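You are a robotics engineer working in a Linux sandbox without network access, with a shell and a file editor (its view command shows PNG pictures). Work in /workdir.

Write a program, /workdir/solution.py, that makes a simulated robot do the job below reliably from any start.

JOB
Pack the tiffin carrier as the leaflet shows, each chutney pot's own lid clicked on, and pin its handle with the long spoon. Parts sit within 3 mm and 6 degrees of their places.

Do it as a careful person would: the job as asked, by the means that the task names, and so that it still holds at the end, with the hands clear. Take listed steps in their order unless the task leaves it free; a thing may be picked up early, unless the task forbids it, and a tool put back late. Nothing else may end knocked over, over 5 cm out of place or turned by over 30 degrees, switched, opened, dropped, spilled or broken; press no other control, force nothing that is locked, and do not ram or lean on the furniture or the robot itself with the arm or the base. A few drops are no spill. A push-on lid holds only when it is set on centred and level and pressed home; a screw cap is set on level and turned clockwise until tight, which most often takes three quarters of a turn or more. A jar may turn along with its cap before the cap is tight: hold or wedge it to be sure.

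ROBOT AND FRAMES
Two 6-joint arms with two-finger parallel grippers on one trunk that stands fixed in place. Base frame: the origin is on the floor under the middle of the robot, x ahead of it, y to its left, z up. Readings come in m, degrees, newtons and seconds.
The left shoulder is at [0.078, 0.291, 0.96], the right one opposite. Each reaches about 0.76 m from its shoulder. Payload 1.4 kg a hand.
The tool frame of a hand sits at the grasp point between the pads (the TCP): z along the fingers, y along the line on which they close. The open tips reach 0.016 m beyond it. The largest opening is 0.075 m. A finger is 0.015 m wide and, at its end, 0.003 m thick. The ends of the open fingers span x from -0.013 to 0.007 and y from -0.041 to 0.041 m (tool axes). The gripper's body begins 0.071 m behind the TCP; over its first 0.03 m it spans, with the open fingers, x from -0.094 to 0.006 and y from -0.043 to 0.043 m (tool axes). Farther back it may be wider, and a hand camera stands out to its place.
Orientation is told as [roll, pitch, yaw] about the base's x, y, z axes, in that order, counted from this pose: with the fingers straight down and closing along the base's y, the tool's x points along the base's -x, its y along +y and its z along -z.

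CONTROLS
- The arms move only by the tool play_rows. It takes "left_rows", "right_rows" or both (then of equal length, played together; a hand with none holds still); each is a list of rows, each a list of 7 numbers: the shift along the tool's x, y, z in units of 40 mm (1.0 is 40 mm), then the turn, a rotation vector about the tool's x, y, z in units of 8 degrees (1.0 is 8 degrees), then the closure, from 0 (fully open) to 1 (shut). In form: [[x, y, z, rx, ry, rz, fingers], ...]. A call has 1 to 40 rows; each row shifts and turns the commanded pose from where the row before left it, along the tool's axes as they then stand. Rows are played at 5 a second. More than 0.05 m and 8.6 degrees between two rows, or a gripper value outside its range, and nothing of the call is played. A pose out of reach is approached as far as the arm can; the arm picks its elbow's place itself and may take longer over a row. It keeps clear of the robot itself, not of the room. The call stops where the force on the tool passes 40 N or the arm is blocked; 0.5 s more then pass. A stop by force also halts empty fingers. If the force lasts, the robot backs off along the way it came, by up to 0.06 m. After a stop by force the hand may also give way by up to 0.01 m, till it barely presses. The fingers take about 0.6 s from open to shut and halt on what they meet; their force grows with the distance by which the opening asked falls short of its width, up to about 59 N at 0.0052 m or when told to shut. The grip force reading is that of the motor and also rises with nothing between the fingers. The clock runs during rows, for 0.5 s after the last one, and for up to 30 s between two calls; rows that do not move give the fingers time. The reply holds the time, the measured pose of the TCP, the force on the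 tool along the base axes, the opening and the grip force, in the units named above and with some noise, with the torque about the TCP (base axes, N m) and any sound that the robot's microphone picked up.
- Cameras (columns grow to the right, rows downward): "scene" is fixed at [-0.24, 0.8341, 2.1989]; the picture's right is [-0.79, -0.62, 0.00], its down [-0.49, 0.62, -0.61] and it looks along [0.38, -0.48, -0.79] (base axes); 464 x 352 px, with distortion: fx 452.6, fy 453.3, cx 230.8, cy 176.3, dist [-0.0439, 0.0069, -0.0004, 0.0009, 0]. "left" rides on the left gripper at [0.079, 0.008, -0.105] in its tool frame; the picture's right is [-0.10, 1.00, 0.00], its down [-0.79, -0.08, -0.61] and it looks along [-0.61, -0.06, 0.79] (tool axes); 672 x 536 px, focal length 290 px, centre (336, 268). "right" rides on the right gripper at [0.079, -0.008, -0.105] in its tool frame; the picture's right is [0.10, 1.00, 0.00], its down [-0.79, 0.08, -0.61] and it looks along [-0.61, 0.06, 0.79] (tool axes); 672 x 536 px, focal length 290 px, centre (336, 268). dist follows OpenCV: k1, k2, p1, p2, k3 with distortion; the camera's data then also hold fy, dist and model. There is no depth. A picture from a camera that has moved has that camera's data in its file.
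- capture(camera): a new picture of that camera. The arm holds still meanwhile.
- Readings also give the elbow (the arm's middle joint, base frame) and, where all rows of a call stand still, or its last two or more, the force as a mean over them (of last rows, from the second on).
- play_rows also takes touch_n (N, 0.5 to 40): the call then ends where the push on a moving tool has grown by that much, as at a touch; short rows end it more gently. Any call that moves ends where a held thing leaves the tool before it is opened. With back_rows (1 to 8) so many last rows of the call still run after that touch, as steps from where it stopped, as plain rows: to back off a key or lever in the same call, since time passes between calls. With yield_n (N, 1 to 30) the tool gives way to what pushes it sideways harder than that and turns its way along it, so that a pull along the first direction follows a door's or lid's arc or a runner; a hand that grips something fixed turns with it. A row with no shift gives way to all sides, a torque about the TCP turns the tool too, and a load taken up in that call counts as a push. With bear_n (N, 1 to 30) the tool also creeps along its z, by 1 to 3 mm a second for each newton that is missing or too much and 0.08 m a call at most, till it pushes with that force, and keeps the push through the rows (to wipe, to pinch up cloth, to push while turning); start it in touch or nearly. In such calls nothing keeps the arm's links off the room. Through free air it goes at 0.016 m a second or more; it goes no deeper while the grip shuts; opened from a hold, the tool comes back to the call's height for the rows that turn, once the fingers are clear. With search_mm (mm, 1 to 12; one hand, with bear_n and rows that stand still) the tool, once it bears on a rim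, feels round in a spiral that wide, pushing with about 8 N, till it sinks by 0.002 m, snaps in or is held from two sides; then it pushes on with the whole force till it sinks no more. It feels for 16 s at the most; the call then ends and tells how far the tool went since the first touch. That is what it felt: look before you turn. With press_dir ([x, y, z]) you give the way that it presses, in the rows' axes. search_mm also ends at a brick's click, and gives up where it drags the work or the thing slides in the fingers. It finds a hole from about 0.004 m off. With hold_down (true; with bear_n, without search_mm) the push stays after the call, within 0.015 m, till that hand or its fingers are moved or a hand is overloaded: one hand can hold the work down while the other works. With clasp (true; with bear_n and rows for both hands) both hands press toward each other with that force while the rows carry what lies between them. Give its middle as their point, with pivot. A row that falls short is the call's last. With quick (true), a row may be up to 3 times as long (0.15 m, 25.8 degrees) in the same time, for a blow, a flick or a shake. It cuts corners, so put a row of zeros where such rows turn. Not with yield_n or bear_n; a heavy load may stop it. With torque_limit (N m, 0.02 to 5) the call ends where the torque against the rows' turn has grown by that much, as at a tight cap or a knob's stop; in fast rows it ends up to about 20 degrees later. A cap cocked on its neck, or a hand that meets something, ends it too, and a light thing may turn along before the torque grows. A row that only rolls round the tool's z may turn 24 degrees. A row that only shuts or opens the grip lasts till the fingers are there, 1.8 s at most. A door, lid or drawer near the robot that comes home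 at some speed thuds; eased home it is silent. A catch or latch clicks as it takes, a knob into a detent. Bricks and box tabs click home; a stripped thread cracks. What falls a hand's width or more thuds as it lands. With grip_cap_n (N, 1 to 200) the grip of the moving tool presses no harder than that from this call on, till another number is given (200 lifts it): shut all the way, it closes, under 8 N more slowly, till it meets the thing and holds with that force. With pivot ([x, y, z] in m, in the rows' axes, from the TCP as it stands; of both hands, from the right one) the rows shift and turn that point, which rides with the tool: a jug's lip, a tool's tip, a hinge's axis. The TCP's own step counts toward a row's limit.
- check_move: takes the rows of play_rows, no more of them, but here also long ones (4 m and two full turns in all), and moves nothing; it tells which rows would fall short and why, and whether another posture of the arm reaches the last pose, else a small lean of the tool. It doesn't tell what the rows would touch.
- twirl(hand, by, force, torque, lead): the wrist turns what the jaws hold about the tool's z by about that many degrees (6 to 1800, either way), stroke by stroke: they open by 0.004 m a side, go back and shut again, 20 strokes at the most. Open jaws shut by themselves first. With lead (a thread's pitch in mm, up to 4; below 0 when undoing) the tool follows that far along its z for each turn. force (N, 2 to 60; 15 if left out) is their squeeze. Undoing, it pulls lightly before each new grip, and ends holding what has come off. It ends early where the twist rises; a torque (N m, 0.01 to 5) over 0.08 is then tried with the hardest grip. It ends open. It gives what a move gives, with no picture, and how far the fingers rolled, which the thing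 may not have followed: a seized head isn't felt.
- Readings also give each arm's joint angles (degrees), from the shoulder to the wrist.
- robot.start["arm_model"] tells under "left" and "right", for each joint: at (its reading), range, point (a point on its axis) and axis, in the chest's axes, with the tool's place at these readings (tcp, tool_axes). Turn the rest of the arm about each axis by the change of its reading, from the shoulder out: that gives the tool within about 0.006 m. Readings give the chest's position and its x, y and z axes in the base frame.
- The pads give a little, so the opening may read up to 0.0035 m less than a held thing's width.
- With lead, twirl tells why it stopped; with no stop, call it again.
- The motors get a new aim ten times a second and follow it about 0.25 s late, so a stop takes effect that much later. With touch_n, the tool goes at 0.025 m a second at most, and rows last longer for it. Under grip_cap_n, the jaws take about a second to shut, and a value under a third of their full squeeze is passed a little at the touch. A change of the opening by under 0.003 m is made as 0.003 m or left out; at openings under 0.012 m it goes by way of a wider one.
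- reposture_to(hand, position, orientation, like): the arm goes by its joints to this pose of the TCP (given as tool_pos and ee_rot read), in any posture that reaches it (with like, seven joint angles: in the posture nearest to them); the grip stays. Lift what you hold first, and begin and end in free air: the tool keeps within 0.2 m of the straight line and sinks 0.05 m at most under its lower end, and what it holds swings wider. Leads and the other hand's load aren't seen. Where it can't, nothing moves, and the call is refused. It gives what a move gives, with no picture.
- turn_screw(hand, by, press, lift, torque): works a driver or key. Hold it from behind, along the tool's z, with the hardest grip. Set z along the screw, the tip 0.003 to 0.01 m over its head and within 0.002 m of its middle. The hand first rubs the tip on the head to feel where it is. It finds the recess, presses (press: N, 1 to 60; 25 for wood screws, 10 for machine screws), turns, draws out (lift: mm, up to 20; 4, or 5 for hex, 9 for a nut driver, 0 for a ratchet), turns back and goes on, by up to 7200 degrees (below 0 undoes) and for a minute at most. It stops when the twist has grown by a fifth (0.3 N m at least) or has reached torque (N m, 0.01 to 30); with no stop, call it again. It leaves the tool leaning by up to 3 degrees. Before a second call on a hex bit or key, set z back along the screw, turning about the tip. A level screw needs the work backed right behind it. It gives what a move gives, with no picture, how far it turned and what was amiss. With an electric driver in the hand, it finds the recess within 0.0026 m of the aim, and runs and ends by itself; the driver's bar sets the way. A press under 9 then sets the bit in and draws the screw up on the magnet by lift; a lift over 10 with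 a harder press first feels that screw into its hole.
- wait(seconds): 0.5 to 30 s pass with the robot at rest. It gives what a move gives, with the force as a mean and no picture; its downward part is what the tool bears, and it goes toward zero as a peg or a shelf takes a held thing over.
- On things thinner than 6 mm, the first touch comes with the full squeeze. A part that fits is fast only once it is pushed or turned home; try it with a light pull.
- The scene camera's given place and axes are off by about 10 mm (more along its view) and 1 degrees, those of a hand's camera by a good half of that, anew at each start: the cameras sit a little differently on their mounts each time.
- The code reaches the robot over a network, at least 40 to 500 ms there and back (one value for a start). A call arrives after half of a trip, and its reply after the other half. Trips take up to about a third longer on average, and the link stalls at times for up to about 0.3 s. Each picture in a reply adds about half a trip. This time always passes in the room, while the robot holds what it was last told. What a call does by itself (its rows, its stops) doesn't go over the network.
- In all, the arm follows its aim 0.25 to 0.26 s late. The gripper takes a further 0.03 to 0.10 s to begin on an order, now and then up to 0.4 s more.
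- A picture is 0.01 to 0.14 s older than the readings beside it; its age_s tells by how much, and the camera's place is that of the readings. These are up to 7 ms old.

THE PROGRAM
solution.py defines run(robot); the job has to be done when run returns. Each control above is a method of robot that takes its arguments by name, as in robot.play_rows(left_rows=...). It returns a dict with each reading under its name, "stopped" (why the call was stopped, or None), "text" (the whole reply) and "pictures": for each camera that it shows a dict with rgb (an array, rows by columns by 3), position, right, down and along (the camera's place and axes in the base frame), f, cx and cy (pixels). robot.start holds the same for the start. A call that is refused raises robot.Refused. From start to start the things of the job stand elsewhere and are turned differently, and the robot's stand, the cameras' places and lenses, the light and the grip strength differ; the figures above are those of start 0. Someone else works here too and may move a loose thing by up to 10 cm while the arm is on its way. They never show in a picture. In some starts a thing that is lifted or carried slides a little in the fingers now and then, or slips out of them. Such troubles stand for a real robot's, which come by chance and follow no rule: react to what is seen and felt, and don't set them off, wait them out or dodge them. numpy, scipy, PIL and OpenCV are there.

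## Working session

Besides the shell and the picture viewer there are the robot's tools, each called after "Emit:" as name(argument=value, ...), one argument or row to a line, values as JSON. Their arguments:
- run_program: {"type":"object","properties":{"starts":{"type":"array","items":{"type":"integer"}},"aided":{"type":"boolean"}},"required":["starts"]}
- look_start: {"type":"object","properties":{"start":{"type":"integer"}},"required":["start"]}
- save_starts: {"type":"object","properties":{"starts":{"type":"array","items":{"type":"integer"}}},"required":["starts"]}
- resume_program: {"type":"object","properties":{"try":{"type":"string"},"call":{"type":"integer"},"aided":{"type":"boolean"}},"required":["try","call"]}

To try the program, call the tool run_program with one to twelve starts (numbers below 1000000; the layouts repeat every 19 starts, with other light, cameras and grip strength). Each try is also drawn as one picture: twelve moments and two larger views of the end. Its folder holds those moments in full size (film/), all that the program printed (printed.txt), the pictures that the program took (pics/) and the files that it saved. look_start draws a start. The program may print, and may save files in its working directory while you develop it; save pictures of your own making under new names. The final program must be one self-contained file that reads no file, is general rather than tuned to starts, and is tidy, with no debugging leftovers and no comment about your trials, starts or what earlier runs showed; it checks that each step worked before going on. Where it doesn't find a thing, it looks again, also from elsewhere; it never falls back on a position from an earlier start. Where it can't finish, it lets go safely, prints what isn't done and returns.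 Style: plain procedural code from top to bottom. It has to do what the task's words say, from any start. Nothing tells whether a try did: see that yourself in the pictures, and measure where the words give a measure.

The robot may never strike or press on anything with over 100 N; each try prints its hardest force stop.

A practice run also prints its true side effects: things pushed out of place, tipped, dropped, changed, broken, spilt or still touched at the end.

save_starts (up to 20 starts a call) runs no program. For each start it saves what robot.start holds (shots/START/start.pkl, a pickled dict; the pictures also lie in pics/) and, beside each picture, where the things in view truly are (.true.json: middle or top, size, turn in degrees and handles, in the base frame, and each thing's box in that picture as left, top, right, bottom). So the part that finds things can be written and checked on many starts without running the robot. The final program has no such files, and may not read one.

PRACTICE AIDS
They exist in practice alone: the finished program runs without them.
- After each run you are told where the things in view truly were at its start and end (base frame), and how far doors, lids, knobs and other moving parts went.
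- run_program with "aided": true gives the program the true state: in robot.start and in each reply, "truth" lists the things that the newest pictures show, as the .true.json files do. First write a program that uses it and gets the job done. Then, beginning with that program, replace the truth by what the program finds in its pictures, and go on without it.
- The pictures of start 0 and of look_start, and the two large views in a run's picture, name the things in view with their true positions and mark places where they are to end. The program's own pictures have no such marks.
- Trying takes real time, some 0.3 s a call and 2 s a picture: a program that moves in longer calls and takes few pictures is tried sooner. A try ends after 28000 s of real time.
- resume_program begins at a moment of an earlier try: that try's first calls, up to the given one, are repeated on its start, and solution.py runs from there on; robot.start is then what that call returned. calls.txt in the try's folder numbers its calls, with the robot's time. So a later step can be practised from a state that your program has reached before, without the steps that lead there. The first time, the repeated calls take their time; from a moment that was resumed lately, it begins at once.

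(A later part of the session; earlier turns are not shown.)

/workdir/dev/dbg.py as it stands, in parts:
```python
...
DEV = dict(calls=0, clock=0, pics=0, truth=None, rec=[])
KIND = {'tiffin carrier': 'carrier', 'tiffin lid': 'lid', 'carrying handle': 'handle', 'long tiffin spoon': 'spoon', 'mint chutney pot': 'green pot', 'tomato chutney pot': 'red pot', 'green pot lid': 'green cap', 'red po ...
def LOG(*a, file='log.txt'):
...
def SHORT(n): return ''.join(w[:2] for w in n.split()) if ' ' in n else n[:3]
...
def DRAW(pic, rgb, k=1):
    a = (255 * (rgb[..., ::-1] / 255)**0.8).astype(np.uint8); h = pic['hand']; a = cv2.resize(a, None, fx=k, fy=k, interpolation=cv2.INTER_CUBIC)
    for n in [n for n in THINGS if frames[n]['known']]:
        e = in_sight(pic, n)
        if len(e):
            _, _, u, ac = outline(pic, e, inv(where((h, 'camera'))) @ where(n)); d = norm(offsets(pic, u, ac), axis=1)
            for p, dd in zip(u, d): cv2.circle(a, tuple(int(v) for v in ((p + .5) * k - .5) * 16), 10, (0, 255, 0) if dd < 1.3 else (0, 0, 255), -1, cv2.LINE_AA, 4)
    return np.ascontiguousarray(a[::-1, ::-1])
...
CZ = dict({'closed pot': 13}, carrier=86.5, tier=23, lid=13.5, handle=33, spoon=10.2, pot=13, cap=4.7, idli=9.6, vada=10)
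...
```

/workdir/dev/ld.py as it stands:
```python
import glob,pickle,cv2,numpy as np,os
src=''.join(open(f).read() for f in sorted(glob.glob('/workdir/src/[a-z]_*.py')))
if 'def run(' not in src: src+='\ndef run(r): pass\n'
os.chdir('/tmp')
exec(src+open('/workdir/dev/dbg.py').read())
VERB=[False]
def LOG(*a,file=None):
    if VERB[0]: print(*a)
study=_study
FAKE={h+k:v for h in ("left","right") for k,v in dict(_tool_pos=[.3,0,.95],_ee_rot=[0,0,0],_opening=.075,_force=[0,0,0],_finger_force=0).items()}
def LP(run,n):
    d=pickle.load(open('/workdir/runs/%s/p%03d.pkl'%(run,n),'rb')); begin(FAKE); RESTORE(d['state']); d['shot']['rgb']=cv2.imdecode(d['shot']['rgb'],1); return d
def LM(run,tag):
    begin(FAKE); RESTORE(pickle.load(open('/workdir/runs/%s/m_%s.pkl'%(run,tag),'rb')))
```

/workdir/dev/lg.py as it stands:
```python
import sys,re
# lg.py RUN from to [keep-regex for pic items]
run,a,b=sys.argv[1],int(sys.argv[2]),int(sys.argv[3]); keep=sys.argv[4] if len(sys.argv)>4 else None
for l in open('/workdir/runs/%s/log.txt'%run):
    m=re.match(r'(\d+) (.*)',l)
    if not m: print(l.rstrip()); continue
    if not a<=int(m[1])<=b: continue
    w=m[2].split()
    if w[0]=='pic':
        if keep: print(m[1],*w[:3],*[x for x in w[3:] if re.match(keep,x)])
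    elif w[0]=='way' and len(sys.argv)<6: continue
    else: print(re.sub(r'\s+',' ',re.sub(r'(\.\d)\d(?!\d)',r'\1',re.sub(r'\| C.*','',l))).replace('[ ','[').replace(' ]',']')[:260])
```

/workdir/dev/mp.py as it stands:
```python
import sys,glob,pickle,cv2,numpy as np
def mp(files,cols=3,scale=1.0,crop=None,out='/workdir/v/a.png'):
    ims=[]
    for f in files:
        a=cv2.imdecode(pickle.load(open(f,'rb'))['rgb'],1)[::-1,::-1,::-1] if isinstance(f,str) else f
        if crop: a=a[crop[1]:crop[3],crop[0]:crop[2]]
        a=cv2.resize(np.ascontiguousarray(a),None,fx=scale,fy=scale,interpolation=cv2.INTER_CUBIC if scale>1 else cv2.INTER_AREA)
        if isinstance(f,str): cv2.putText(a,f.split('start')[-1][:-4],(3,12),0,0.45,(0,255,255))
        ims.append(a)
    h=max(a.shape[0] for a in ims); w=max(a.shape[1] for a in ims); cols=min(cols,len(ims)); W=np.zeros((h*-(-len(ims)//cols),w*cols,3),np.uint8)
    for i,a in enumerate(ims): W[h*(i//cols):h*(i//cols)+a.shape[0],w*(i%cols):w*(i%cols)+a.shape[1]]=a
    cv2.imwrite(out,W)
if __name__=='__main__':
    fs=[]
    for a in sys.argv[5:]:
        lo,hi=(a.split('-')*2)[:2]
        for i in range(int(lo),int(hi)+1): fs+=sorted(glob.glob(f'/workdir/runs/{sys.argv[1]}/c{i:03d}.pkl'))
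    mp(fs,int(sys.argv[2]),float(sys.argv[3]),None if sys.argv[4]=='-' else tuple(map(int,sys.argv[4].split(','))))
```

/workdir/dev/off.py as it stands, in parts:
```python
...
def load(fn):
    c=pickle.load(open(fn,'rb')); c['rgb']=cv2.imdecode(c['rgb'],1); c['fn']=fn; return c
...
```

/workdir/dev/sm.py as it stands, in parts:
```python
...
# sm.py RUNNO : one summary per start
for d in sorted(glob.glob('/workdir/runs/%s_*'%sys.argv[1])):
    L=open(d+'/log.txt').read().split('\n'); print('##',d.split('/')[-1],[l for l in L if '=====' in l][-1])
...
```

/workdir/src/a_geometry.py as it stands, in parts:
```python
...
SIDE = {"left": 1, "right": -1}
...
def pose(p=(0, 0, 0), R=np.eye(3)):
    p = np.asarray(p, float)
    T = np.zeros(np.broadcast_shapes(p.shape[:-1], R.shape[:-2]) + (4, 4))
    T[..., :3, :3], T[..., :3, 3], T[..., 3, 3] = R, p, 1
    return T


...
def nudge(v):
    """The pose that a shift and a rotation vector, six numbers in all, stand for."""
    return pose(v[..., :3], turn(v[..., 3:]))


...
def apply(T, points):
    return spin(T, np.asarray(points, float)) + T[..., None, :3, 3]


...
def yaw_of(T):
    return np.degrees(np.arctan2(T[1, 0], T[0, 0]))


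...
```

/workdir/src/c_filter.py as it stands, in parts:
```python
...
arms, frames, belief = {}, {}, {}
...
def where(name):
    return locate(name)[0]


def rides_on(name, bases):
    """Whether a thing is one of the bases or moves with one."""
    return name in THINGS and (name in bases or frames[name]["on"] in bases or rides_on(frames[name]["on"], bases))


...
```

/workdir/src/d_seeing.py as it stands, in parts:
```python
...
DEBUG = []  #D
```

```bash
cd /workdir/dev
python3 lg.py 019_start1 346 358 'car|seti' | cut -c1-140; echo; python3 lg.py 019_start1 500 520 'car|lid|thva' | cut -c1-140; echo; python3 lg.py 019_start18 36 70 'car' | grep -v "grip l\|grip r\|settle"| cut -c1-120; grep -h FAILED ../runs/019_*/log.txt
```

```text
346 pic 121 left seti:0.74:2.1:11
346 settle left 0 [-0.5 -0.7 -0.1] [0.0 -0.2 0.0] 
347 grip left 0.0 200 -> 3.6 54.5 
349 pic 122 left seti:0.71:1.5:12
349 in hand second tier [-2.5 0.3 -1.0] [0.6 0.3 -2.3] 
349 release second tier [0. 0. 32.] 0.0 [] 
349 travel left [378.8 50.2 876.6] attempts 45 lack 0.0 ends [35.2 -2.5] len 637 
351 travel right [373.1 -125.9 930.3] attempts 0 lack 0.0 ends [50. 40.6] len 351 
353 pic 123 left car:0.74:0.7:3 seti:0.7:0.6:2
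354 pic 124 right car:0.74:1.1:2 seti:0.68:1.0:2
354 CHECK top seti true(7.0 -48.8 105.0 t2) mine(7.1 -49.1 106.0 t1.9) 
356 pic 125 left car:0.19:2.7:2 seti:0.65:1.8:2
356 LOST carrier found [427.3 12.6 739.8] 0.8 
356 MISHAP something was moved during the work on the second tier 
356 STEP second tier 2 
357 grip left 0.0 200 -> 3.6 54.8 
358 travel right [330. -350. 950.] attempts 0 lack 0.0 ends [23.2 50.] len 349 

500 pic 163 left lid:0.82:1.3:11 car:0.71:0.8:2
501 settle left 1 [-0.1 0.0 0.3] [0.0 -0.0 -0.1] 
502 grip left 0.0 200 -> 18.4 55.1 
504 pic 164 left car:0.73:0.8:3 lid:0.81:0.5:10
504 in hand lid [0.3 -0.0 0.9] [-0.2 -0.4 0.0] 
504 release lid [0. 0. 56.] 0.0 [] 
504 travel left [370.6 2.1 910.6] attempts 152 lack 3.2 ends [23.9 13.6] len 650 
506 travel right [381.9 -132.6 984.5] attempts 0 lack 0.0 ends [50. 37.5] len 346 
508 MOVED lid 0.2 1 
508 pic 165 left car:0.74:1.4:3 lid:0.79:2.3:22
509 MOVED third vada 0.4 1 
509 pic 166 right car:0.71:1.1:2 lid:0.75:1.9:4 thva:0.6:1.0:4
509 CHECK top lid true(-5.7 -54.2 139.5 t11) mine(-5.5 -54.4 139.9 t10.8) 
510 MISHAP row 1 steps farther than a row can; nothing moved 
510 STEP third vada 2 
511 grip left 0.0 200 -> 18.8 55.2 
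512 MISHAP row 1 steps farther than a row can; nothing moved 
512 STEP third vada 3 
513 grip left 0.0 200 -> 18.8 54.6 
514 travel right [330. -350. 950.] attempts 0 lack 0.0 ends [37.9 50.] len 345 
515 release lid [0. 0. 0.] 0.0 [] 
515 travel left [415.6 189. 813.1] attempts 8 lack 0.0 ends [-0.6 30.9] len 549 
517 MOVED lid 0.5 1 
517 pic 167 left car:0.27:4.6:4 lid:0.9:1.3:22
517 CHECK top lid NOTRUTH mine(-177.0 33.0 4.9) 
519 !! stopped in row 2 (left hand): the force on the tool passed its limit at 43 N (the readings are from after the stop); the commanded po
519 MISHAP stopped in row 2 (left hand): the force on the tool passed its limit at 43 N (the readings are from after the stop); the commande
519 STEP third vada 4 
520 !! None ['stops so far: 1, the hardest at 43 N'] 
520 grip left 0.0 200 -> 18.4 54.9 

37 pic 18 left car:0.73:1.3:2
37 travel left [330. 350. 950.] attempts 0 lack 0.0 ends [41.7 50.] len 433 
38 pic 19 right
38 pic 20 right car:0.69:0.9:15
38 pic 21 right car:0.67:1.1:1
38 pic 22 right
38 pic 23 right car:0.69:1.2:1
38 pic 24 right
38 pic 25 right
38 pic 26 right car:0.7:1.4:2
38 pic 27 right car:0.71:1.2:3
38 pic 28 left car:0.69:0.9:9
38 pic 29 left car:0.69:1.1:2
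38 pic 30 left car:0.77:0.6:2
38 pic 31 left
38 pic 32 left car:0.67:0.8:1
38 pic 33 left car:0.64:0.7:1
38 pic 34 left car:0.71:0.6:1
38 pic 35 left car:0.74:0.9:1
38 pic 36 left car:0.73:1.3:2
38 ===== surveyed clock 84.0 cpu 19 
38 STEP carrier 1 
38 grip plan carrier left style/gap,spare x2 [90. 25. 0. 50. 14.7 50. 36.1] 
39 travel left [561.4 156.7 949.3] attempts 0 lack 0.0 ends [50. 14.5] len 354 
41 pic 37 left car:0.8:0.8:1
44 pic 38 left car:0.79:0.6:2
47 pic 39 left car:0.77:0.5:23
47 in hand carrier [-1.3 -0.1 -2.6] [-0.3 0.0 0.1] 
47 release carrier [0. 0. 0.] 0.0 [] 
47 travel left [394.5 144.1 917.5] attempts 0 lack 0.0 ends [50. 27.] len 248 
49 pic 40 left car:0.81:0.5:3
49 CHECK top 
54 CHECK opened 
56 pic 41 left car:0.82:2.1:11
56 ===== carrier clock 127.0 cpu 22 
56 STEP first idli 1 
56 travel left [330. 350. 950.] attempts 1 lack 0.0 ends [14.9 50.] len 256 
57 grip plan first idli right style/gap,spare x2 [0. 5. 0. 25.2 44. 4.9 5.8] 
58 travel right [453.2 -298.5 799.6] attempts 0 lack 0.0 ends [50. 23.0] len 205 
60 pic 42 right
63 pic 43 right
66 pic 44 right
66 in hand first idli [-0.1 0.0 -0.8] [-0.0 -0.3 -0.] 
66 release first idli [-7. -10. 112.] 0.4 [] 
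66 travel right [386.0 48.5 849.8] attempts 106 lack 3.5 ends [24.3 15.2] len 923 
69 MOVED first idli 0.5 1 
69 pic 45 right car:0.09:0.5:3
69 LOST carrier found [402.1 115.9 740.3] 0.7 
69 MISHAP something was moved during the work on the first idli 
69 STEP carrier 2 
66 travel right [377.32  12.26 844.21] FAILED lack 15.2 ends [24.61 14.06]
536 travel left [344.56  29.81 909.5 ] FAILED lack 13.7 ends [25.14 13.63]
194 travel left [237.12 -38.61 838.22] FAILED lack 15.3 ends [24.86 13.63]
152 travel right [384.44  49.26 844.63] FAILED lack 12.9 ends [23.78 14.23]
282 travel left [405.38  82.96 836.18] FAILED lack 11.0 ends [27.53  9.18]
69 travel right [384.58 -14.72 853.51] FAILED lack 20.5 ends [23.62 14.77]
176 travel left [352.92 105.63 836.58] FAILED lack 10.3 ends [27.3   9.24]
```

```bash
cd /workdir/dev; grep -E "^(350|351|355|518|519) " ../runs/019_start1/moves.txt | sed 's/way.*err/err/' | cut -c1-160; echo; grep -E "^(5[0-57]|67|68|110|111) " ../runs/019_start18/moves.txt | sed 's/way.*err/err/'| cut -c1-160; python3 - <<'E'
import pickle
for run,ns in(('019_start18',list(range(40,57))),('019_start1',(123,124,125,126,165,166,167))):
  for n in ns:
    d=pickle.load(open('/workdir/runs/%s/p%03d.pkl'%(run,n),'rb')); print(n,d['state']['calls'],[(t['centre'][:2],t['yaw']) for t in d['truth'] if 'carrier' in t['name']],end='; ')
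  print()
E
python3 lg.py 019_start18 95 113 'car' | grep -v "grip l\|grip r\|settle"| cut -c1-120; python3 lg.py 019_start1 330 350 | grep -E "plan|way"
```

```text
351 drive left 41 miss [-0.01  0.27  0.6   1.12  0.02 -0.07] err [ 6.3 -5.3  4.2] F [ 0.4 -1.9 -0.4] op 3.6 
355 drive left 14 miss [-0.47  0.35  0.57 -2.54  1.51 -0.2 ] err [-10.6  -2.6   5. ] F [-2.2 -1.   0.2] op 3.6 
518 drive left 6 miss [-0.4  -4.09 -0.41  4.86 -0.07 -0.26] err [  2.8  -3.5 -20. ] F [-9.7  5.2 25.2] op 18.4 
519 drive left 3 miss [-0.61 -0.87  1.11 -0.71 -0.14 -0.18] err [ 1.4 -2.9 -1.7] F [-2.2  1.3  4.5] op 18.8 stopped in row 2 (left hand): the force on the tool 

50 drive left 6 miss [ 0.21 -0.3   0.48 -0.29  0.09 -0.01] err [1.6 0.4 0.4] F [-0.4 -0.5 -2.6] op 2.5 
51 drive left 7 miss [-0.08 -0.25  0.34 -0.22 -0.24  0.04] err [ 0.8 -0.2  0.1] F [-0.4  0.4 -2. ] op 2.5 
52 drive left 1 miss [ 0.11  0.   -0.01  0.07  0.08  0.02] err [ 0.1 -0.4  0. ] F [ 0.   0.7 -2.2] op 2.5 
55 drive left 14 miss [ 0.09 -0.21  0.15 -0.16 -0.01 -0.05] err [ 0.1 -0.  -0.6] F [ 0.8 -0.2 -0.4] op 16.6 
57 drive left 13 miss [ 0.11 -0.03 -0.03  0.04  0.06  0.21] err [ 0.1  0.5 -0.4] F [0.9 0.  1.1] op 16.6 
68 drive right 59 miss [ 0.25  0.81 -0.33 -0.29 -1.52 -0.26] err [ 4.  -5.   5.7] F [ 0.8 -2.5  0.6] op 43.2 
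111 drive right 76 miss [ 0.51  1.18 -0.34 -0.56 -1.37 -0.09] err [ 5.  -6.6  8.8] F [ 0.1 -3.6  2.4] op 43.2 
40 49 [([0.401, 0.076], -80.0)]; 41 56 [([0.401, 0.078], -79.0)]; 42 60 [([0.401, 0.078], -79.0)]; 43 63 [([0.401, 0.078], -79.0)]; 44 66 [([0.401, 0.078], -79.0)]; 45 69 [([0.393, 0.119], -69.0)]; 46 73 [([0.393, 0.119], -69.0)]; 47 83 [([0.393, 0.119], -69.0)]; 48 86 [([0.393, 0.119], -69.0)]; 49 89 [([0.395, 0.12], -68.0)]; 50 91 [([0.401, 0.079], -79.0)]; 51 98 [([0.4, 0.078], -79.0)]; 52 102 [([0.4, 0.078], -79.0)]; 53 105 [([0.4, 0.078], -79.0)]; 54 109 [([0.4, 0.078], -79.0)]; 55 112 [([0.396, 0.12], -71.0)]; 56 116 [([0.396, 0.12], -71.0)]; 
123 353 [([0.404, 0.003], -80.0)]; 124 354 [([0.404, 0.003], -80.0)]; 125 356 [([0.427, 0.015], -76.0)]; 126 361 [([0.426, 0.015], -77.0)]; 165 508 [([0.426, 0.015], -77.0)]; 166 509 [([0.426, 0.015], -77.0)]; 167 517 [([0.419, 0.036], -93.0)]; 
96 CHECK opened 
98 pic 51 left car:0.81:2.0:10
98 ===== carrier clock 223.0 cpu 30 
98 STEP first idli 2 
98 travel left [330. 350. 950.] attempts 0 lack 0.0 ends [13.9 50.] len 232 
99 grip plan first idli right style/gap,spare x2 [0. 5. 0. 23. 43.5 4.9 6.] 
100 travel right [458. -297.8 799.6] attempts 0 lack 0.0 ends [50. 23.0] len 207 
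102 pic 52 right
105 pic 53 right
109 pic 54 right
109 in hand first idli [0.1 0.0 0.5] [-0.1 -0.2 0.1] 
109 release first idli [-7. -10. 112.] 0.4 [] 
109 travel right [386. 48.2 846.4] attempts 167 lack 1.8 ends [25.3 14.6] len 1198 
112 MOVED first idli 0.5 1 
112 pic 55 right car:0.09:0.3:3
112 LOST carrier found [404.5 115.3 741.4] 0.7 
112 MISHAP something was moved during the work on the first idli 
112 STEP carrier 3 
340 grip plan second tier left style/gap,spare x2 [180. 10. 0. 50. 55.7 15.1 19.] 
```

```bash
cd /workdir/dev; cat > t17.py <<'E'
from ld import *
import sys,re
def err(d,name):
    tr=d['truth']; C=[t for t in tr if t['name']=='tiffin carrier']
    if not C: return None
    if name=='carrier': return np.array(C[0]['centre'][:2])*1000-where('carrier')[:2,3]
    yaw=np.clip(yaw_of(where('carrier')),C[0]['yaw']-.5,C[0]['yaw']+.5); Ci=inv(nudge(np.r_[np.array(C[0]['centre'][:2])*1000,740,0,0,yaw]))
    m=(inv(where('carrier'))@where(name)@pose(CZ[frames[name]['kind']]*Z))[:3,3]
    c=[apply(Ci,[np.array(t['centre'])*1000])[0]-m for t in tr if KIND.get(t['name'],'?').split()[-1]==name.split()[-1].replace('cap','pot')]
    c=min(c,key=norm,default=None); return None if c is None or norm(c)>40 else c[:2]
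out={}
for r in sorted(glob.glob('/workdir/runs/%s_*'%sys.argv[1])):
    run=r.split('/')[-1]; pend=[]
    for l in open(r+'/log.txt'):
        if m:=re.match(r'\d+ +MOVED (\D+) (\S+) (\d)',l): pend.append(m.groups())
        elif (m:=re.match(r'\d+ pic (\d+)',l)) and pend:
            n=int(m[1])
            for name,u,a in pend:
                try:
                    d=LP(run,n); held=rides_on(name,SIDE); e0=err(d,name); LP(run,n+1); e1=err(d,name)
                except FileNotFoundError: continue
                if held or e0 is None or e1 is None or run.endswith('t9') and 'red' in name: continue
                s=re.findall(SHORT(name)+r':([\d.]+)',l)[-1]; out.setdefault(name.split()[-1],[]).append((float(s)-float(u),'%s>%s e%.1f>%.1f'%(u[1:],s[1:],norm(e0),norm(e1))))
            pend=[]
for k,v in out.items(): print(k,' | '.join(x[1] for x in sorted(v)))
E
python3 t17.py 019
```

```text
carrier .56>.61 e3.7>3.8 | .63>.69 e10.3>10.9 | .63>.69 e4.7>5.2 | .63>.69 e6.2>5.7 | .65>.71 e3.7>5.5 | .66>.72 e10.4>10.2 | .66>.72 e2.3>3.1 | .49>.55 e6.2>5.9 | .60>.66 e5.6>5.8 | .62>.68 e10.2>10.2 | .71>.77 e4.0>4.9 | .64>.71 e3.2>5.0 | .59>.66 e8.3>9.4 | .60>.67 e9.9>10.8 | .69>.76 e4.6>3.0 | .69>.76 e5.8>7.0 | .72>.79 e8.6>5.6 | .65>.73 e5.9>8.8 | .57>.65 e2.8>4.9 | .59>.67 e9.1>8.5 | .70>.78 e1.9>2.9 | .67>.76 e5.4>7.5 | .68>.77 e4.6>5.4 | .70>.79 e2.4>3.6 | .52>.63 e9.3>13.0 | .53>.65 e14.2>5.9 | .50>.63 e9.4>9.1 | .63>.76 e12.0>10.4 | .60>.74 e9.1>9.9 | .62>.76 e5.3>3.3 | .56>.71 e10.2>10.3 | .56>.73 e9.9>12.0 | .51>.68 e14.8>4.2 | .51>.7 e9.6>9.5 | .53>.72 e7.2>6.1 | .45>.64 e13.0>9.3 | .58>.78 e1.2>2.9 | .57>.78 e1.6>2.7 | .46>.72 e10.0>11.0 | .41>.67 e9.7>4.5 | .11>.6 e18.6>9.4
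idli .53>.68 e1.5>0.3 | .66>.81 e2.1>2.2 | .48>.65 e0.7>2.7 | .61>.79 e0.3>1.2 | .45>.64 e2.4>3.4 | .37>.56 e3.1>1.1 | .29>.53 e0.3>1.8 | .45>.75 e0.2>4.3 | .36>.66 e2.1>0.3
cap .53>.69 e2.6>0.4 | .42>.58 e0.7>2.5 | .69>.85 e2.6>3.0 | .63>.82 e2.6>1.3 | .40>.63 e1.0>4.4 | .53>.77 e4.4>4.5 | .55>.79 e4.4>0.2 | .56>.8 e0.2>2.1 | .30>.54 e0.7>3.2 | .37>.64 e11.2>1.4 | .24>.53 e0.5>27.3 | .43>.74 e0.6>2.6 | .44>.77 e2.8>0.3 | .40>.75 e3.7>2.2 | .38>.78 e0.3>3.7 | .34>.81 e7.2>1.6 | .23>.74 e8.3>0.8 | .06>.67 e27.3>2.8
tier .68>.75 e0.2>1.1
vada .44>.6 e0.3>3.1
pot .74>.83 e3.2>4.3 | .43>.53 e1.3>9.1 | .44>.54 e9.0>14.2 | .45>.56 e0.6>1.2 | .51>.66 e5.4>3.3 | .39>.55 e0.8>1.0 | .53>.7 e1.4>0.5 | .36>.53 e0.6>4.3 | .34>.52 e1.5>0.6 | .54>.73 e0.8>4.8 | .45>.68 e4.8>1.0 | .25>.55 e2.8>0.6 | .49>.81 e0.4>3.2 | .46>.83 e3.6>0.4 | .44>.81 e0.3>3.5 | .48>.87 e3.5>0.3
```

```bash
cd /workdir/dev; grep -A3 "MOVED carrier" ../runs/019_start18/log.txt | grep -E "MOVED carrier|pic" | cut -c1-100 | head -24; python3 - <<'E'
from mp import mp
from ld import *
ims=[]
for w in ([],['carrier']):
    d=LP('019_start3',122); DEBUG.clear(); pic=study('left',d['shot'],w); print(DEBUG); ims.append(DRAW(pic,d['shot']['rgb'],2)[380:1072,250:1150])
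mp(ims,2)
E
```

```text
223   MOVED carrier 0.56 1
223 pic 83 right rig:0.88:0.1:0 spo:0.88:0.5:8 thva:0.7:0.2:3 fiva:0.72:0.7:3 han:0.66:0.5:1 thid:0.
226   MOVED carrier 0.63 1
226 pic 84 right spo:0.77:1.0:5 thva:0.75:0.6:3 fiva:0.7:0.4:2 han:0.67:0.9:1 car:0.76:1.0:13 thid:0
254   MOVED carrier 0.11 3
254 pic 93 right lid:0.61:1.1:6 repo:0.39:0.9:2 reca:0.55:1.5:2 car:0.6:2.8:54 foid:0.77:1.4:3 seid:
256 pic 94 right lid:0.63:1.0:5 repo:0.66:0.7:2 reca:0.71:0.3:2 grpo:0.68:0.4:2 car:0.73:2.2:5 fiid:
419   MOVED carrier 0.50 1
419 pic 135 left thva:0.75:2.0:2 spo:0.77:1.8:1 fiva:0.63:0.4:1 car:0.63:1.7:12 fiti:0.48:0.4:2 reca
421   MOVED carrier 0.59 1
421 pic 136 left spo:0.9:0.8:2 thva:0.64:1.0:2 lid:0.75:1.4:5 fiva:0.83:0.9:1 car:0.67:0.8:15 fiti:0
430   MOVED carrier 0.59 1
430 pic 139 left lef:0.93:0.1:0 thva:0.58:0.5:2 lid:0.77:0.7:5 han:0.67:0.3:1 car:0.66:1.9:22 fiti:0
498   MOVED carrier 0.52 1
498 pic 152 left thva:0.76:1.5:2 spo:0.78:1.9:1 fiva:0.6:0.2:1 car:0.63:2.4:12 fiti:0.46:0.5:2 grca:
500   MOVED carrier 0.45 1
500 pic 153 left spo:0.9:0.4:2 thva:0.62:0.7:2 lid:0.75:1.3:5 fiva:0.84:0.7:1 car:0.64:1.3:15 fiti:0
513   MOVED carrier 0.51 1
513 pic 157 left car:0.7:1.8:18 fiti:0.7:0.5:3 reca:0.45:1.5:4 seti:0.74:0.6:2
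514 pic 158 right rig:0.9:0.1:0 spo:0.7:1.1:3 fiva:0.75:0.2:2 thva:0.81:0.3:2 han:0.74:0.9:1 car:0.7
516   MOVED carrier 0.46 1
516 pic 159 left car:0.72:1.5:16 fiti:0.51:2.1:3 seti:0.71:0.6:2
517 pic 160 right rig:0.88:0.1:0 spo:0.72:0.3:1 fiva:0.75:0.4:1 thva:0.82:0.5:1 han:0.75:0.4:0 car:0
[('third vada', 0.67, 0.8, 2), ('spoon', 0.79, 0.5, 2), ('lid', 0.77, 0.9, 5), ('second vada', 0.72, 0.4, 1), ('carrier', 0.62, 0.7, 1), ('red cap', 0.72, 0.8, 2), ('green pot', 0.82, 0.2, 2), ('first tier', 0.82, 0.7, 2)]
[('third vada', 0.67, 0.8, 2), ('spoon', 0.79, 0.5, 2), ('lid', 0.77, 0.9, 5), ('second vada', 0.72, 0.5, 1), ('carrier', 0.68, 1.4, 15), ('red cap', 0.43, 2.3, 2), ('green pot', 0.44, 0.9, 2), ('first tier', 0.39, 0.6, 2)]
```

View /workdir/v/a.png

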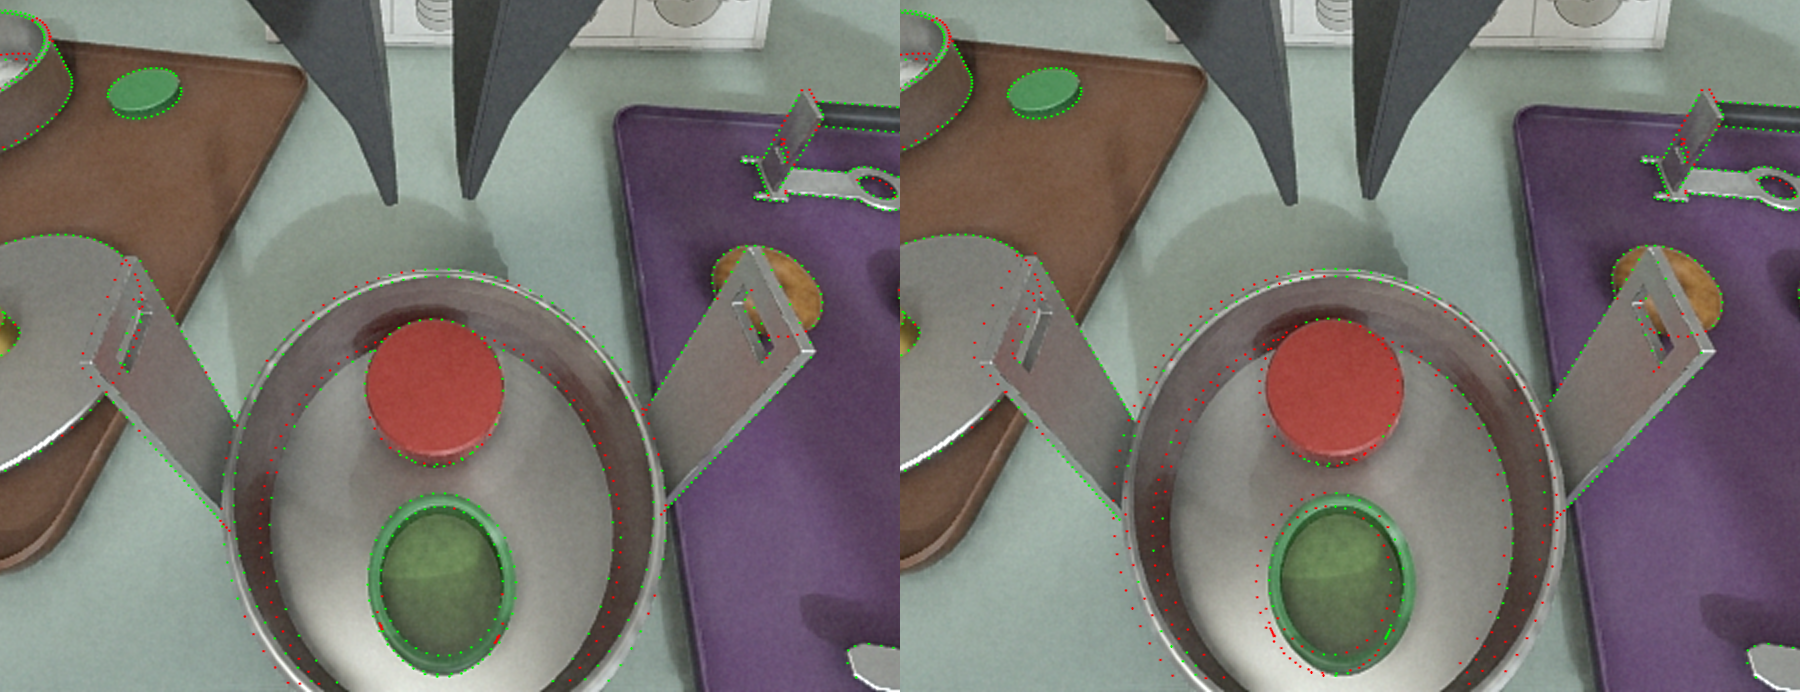

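```bash
cd /workdir; wc -l src/*.py
```

```text
  113 src/a_geometry.py
  107 src/b_shapes.py
  114 src/c_filter.py
  186 src/d_seeing.py
  208 src/e_moving.py
  150 src/f_survey.py
  100 src/g_planning.py
  268 src/h_job.py
 1246 total
```

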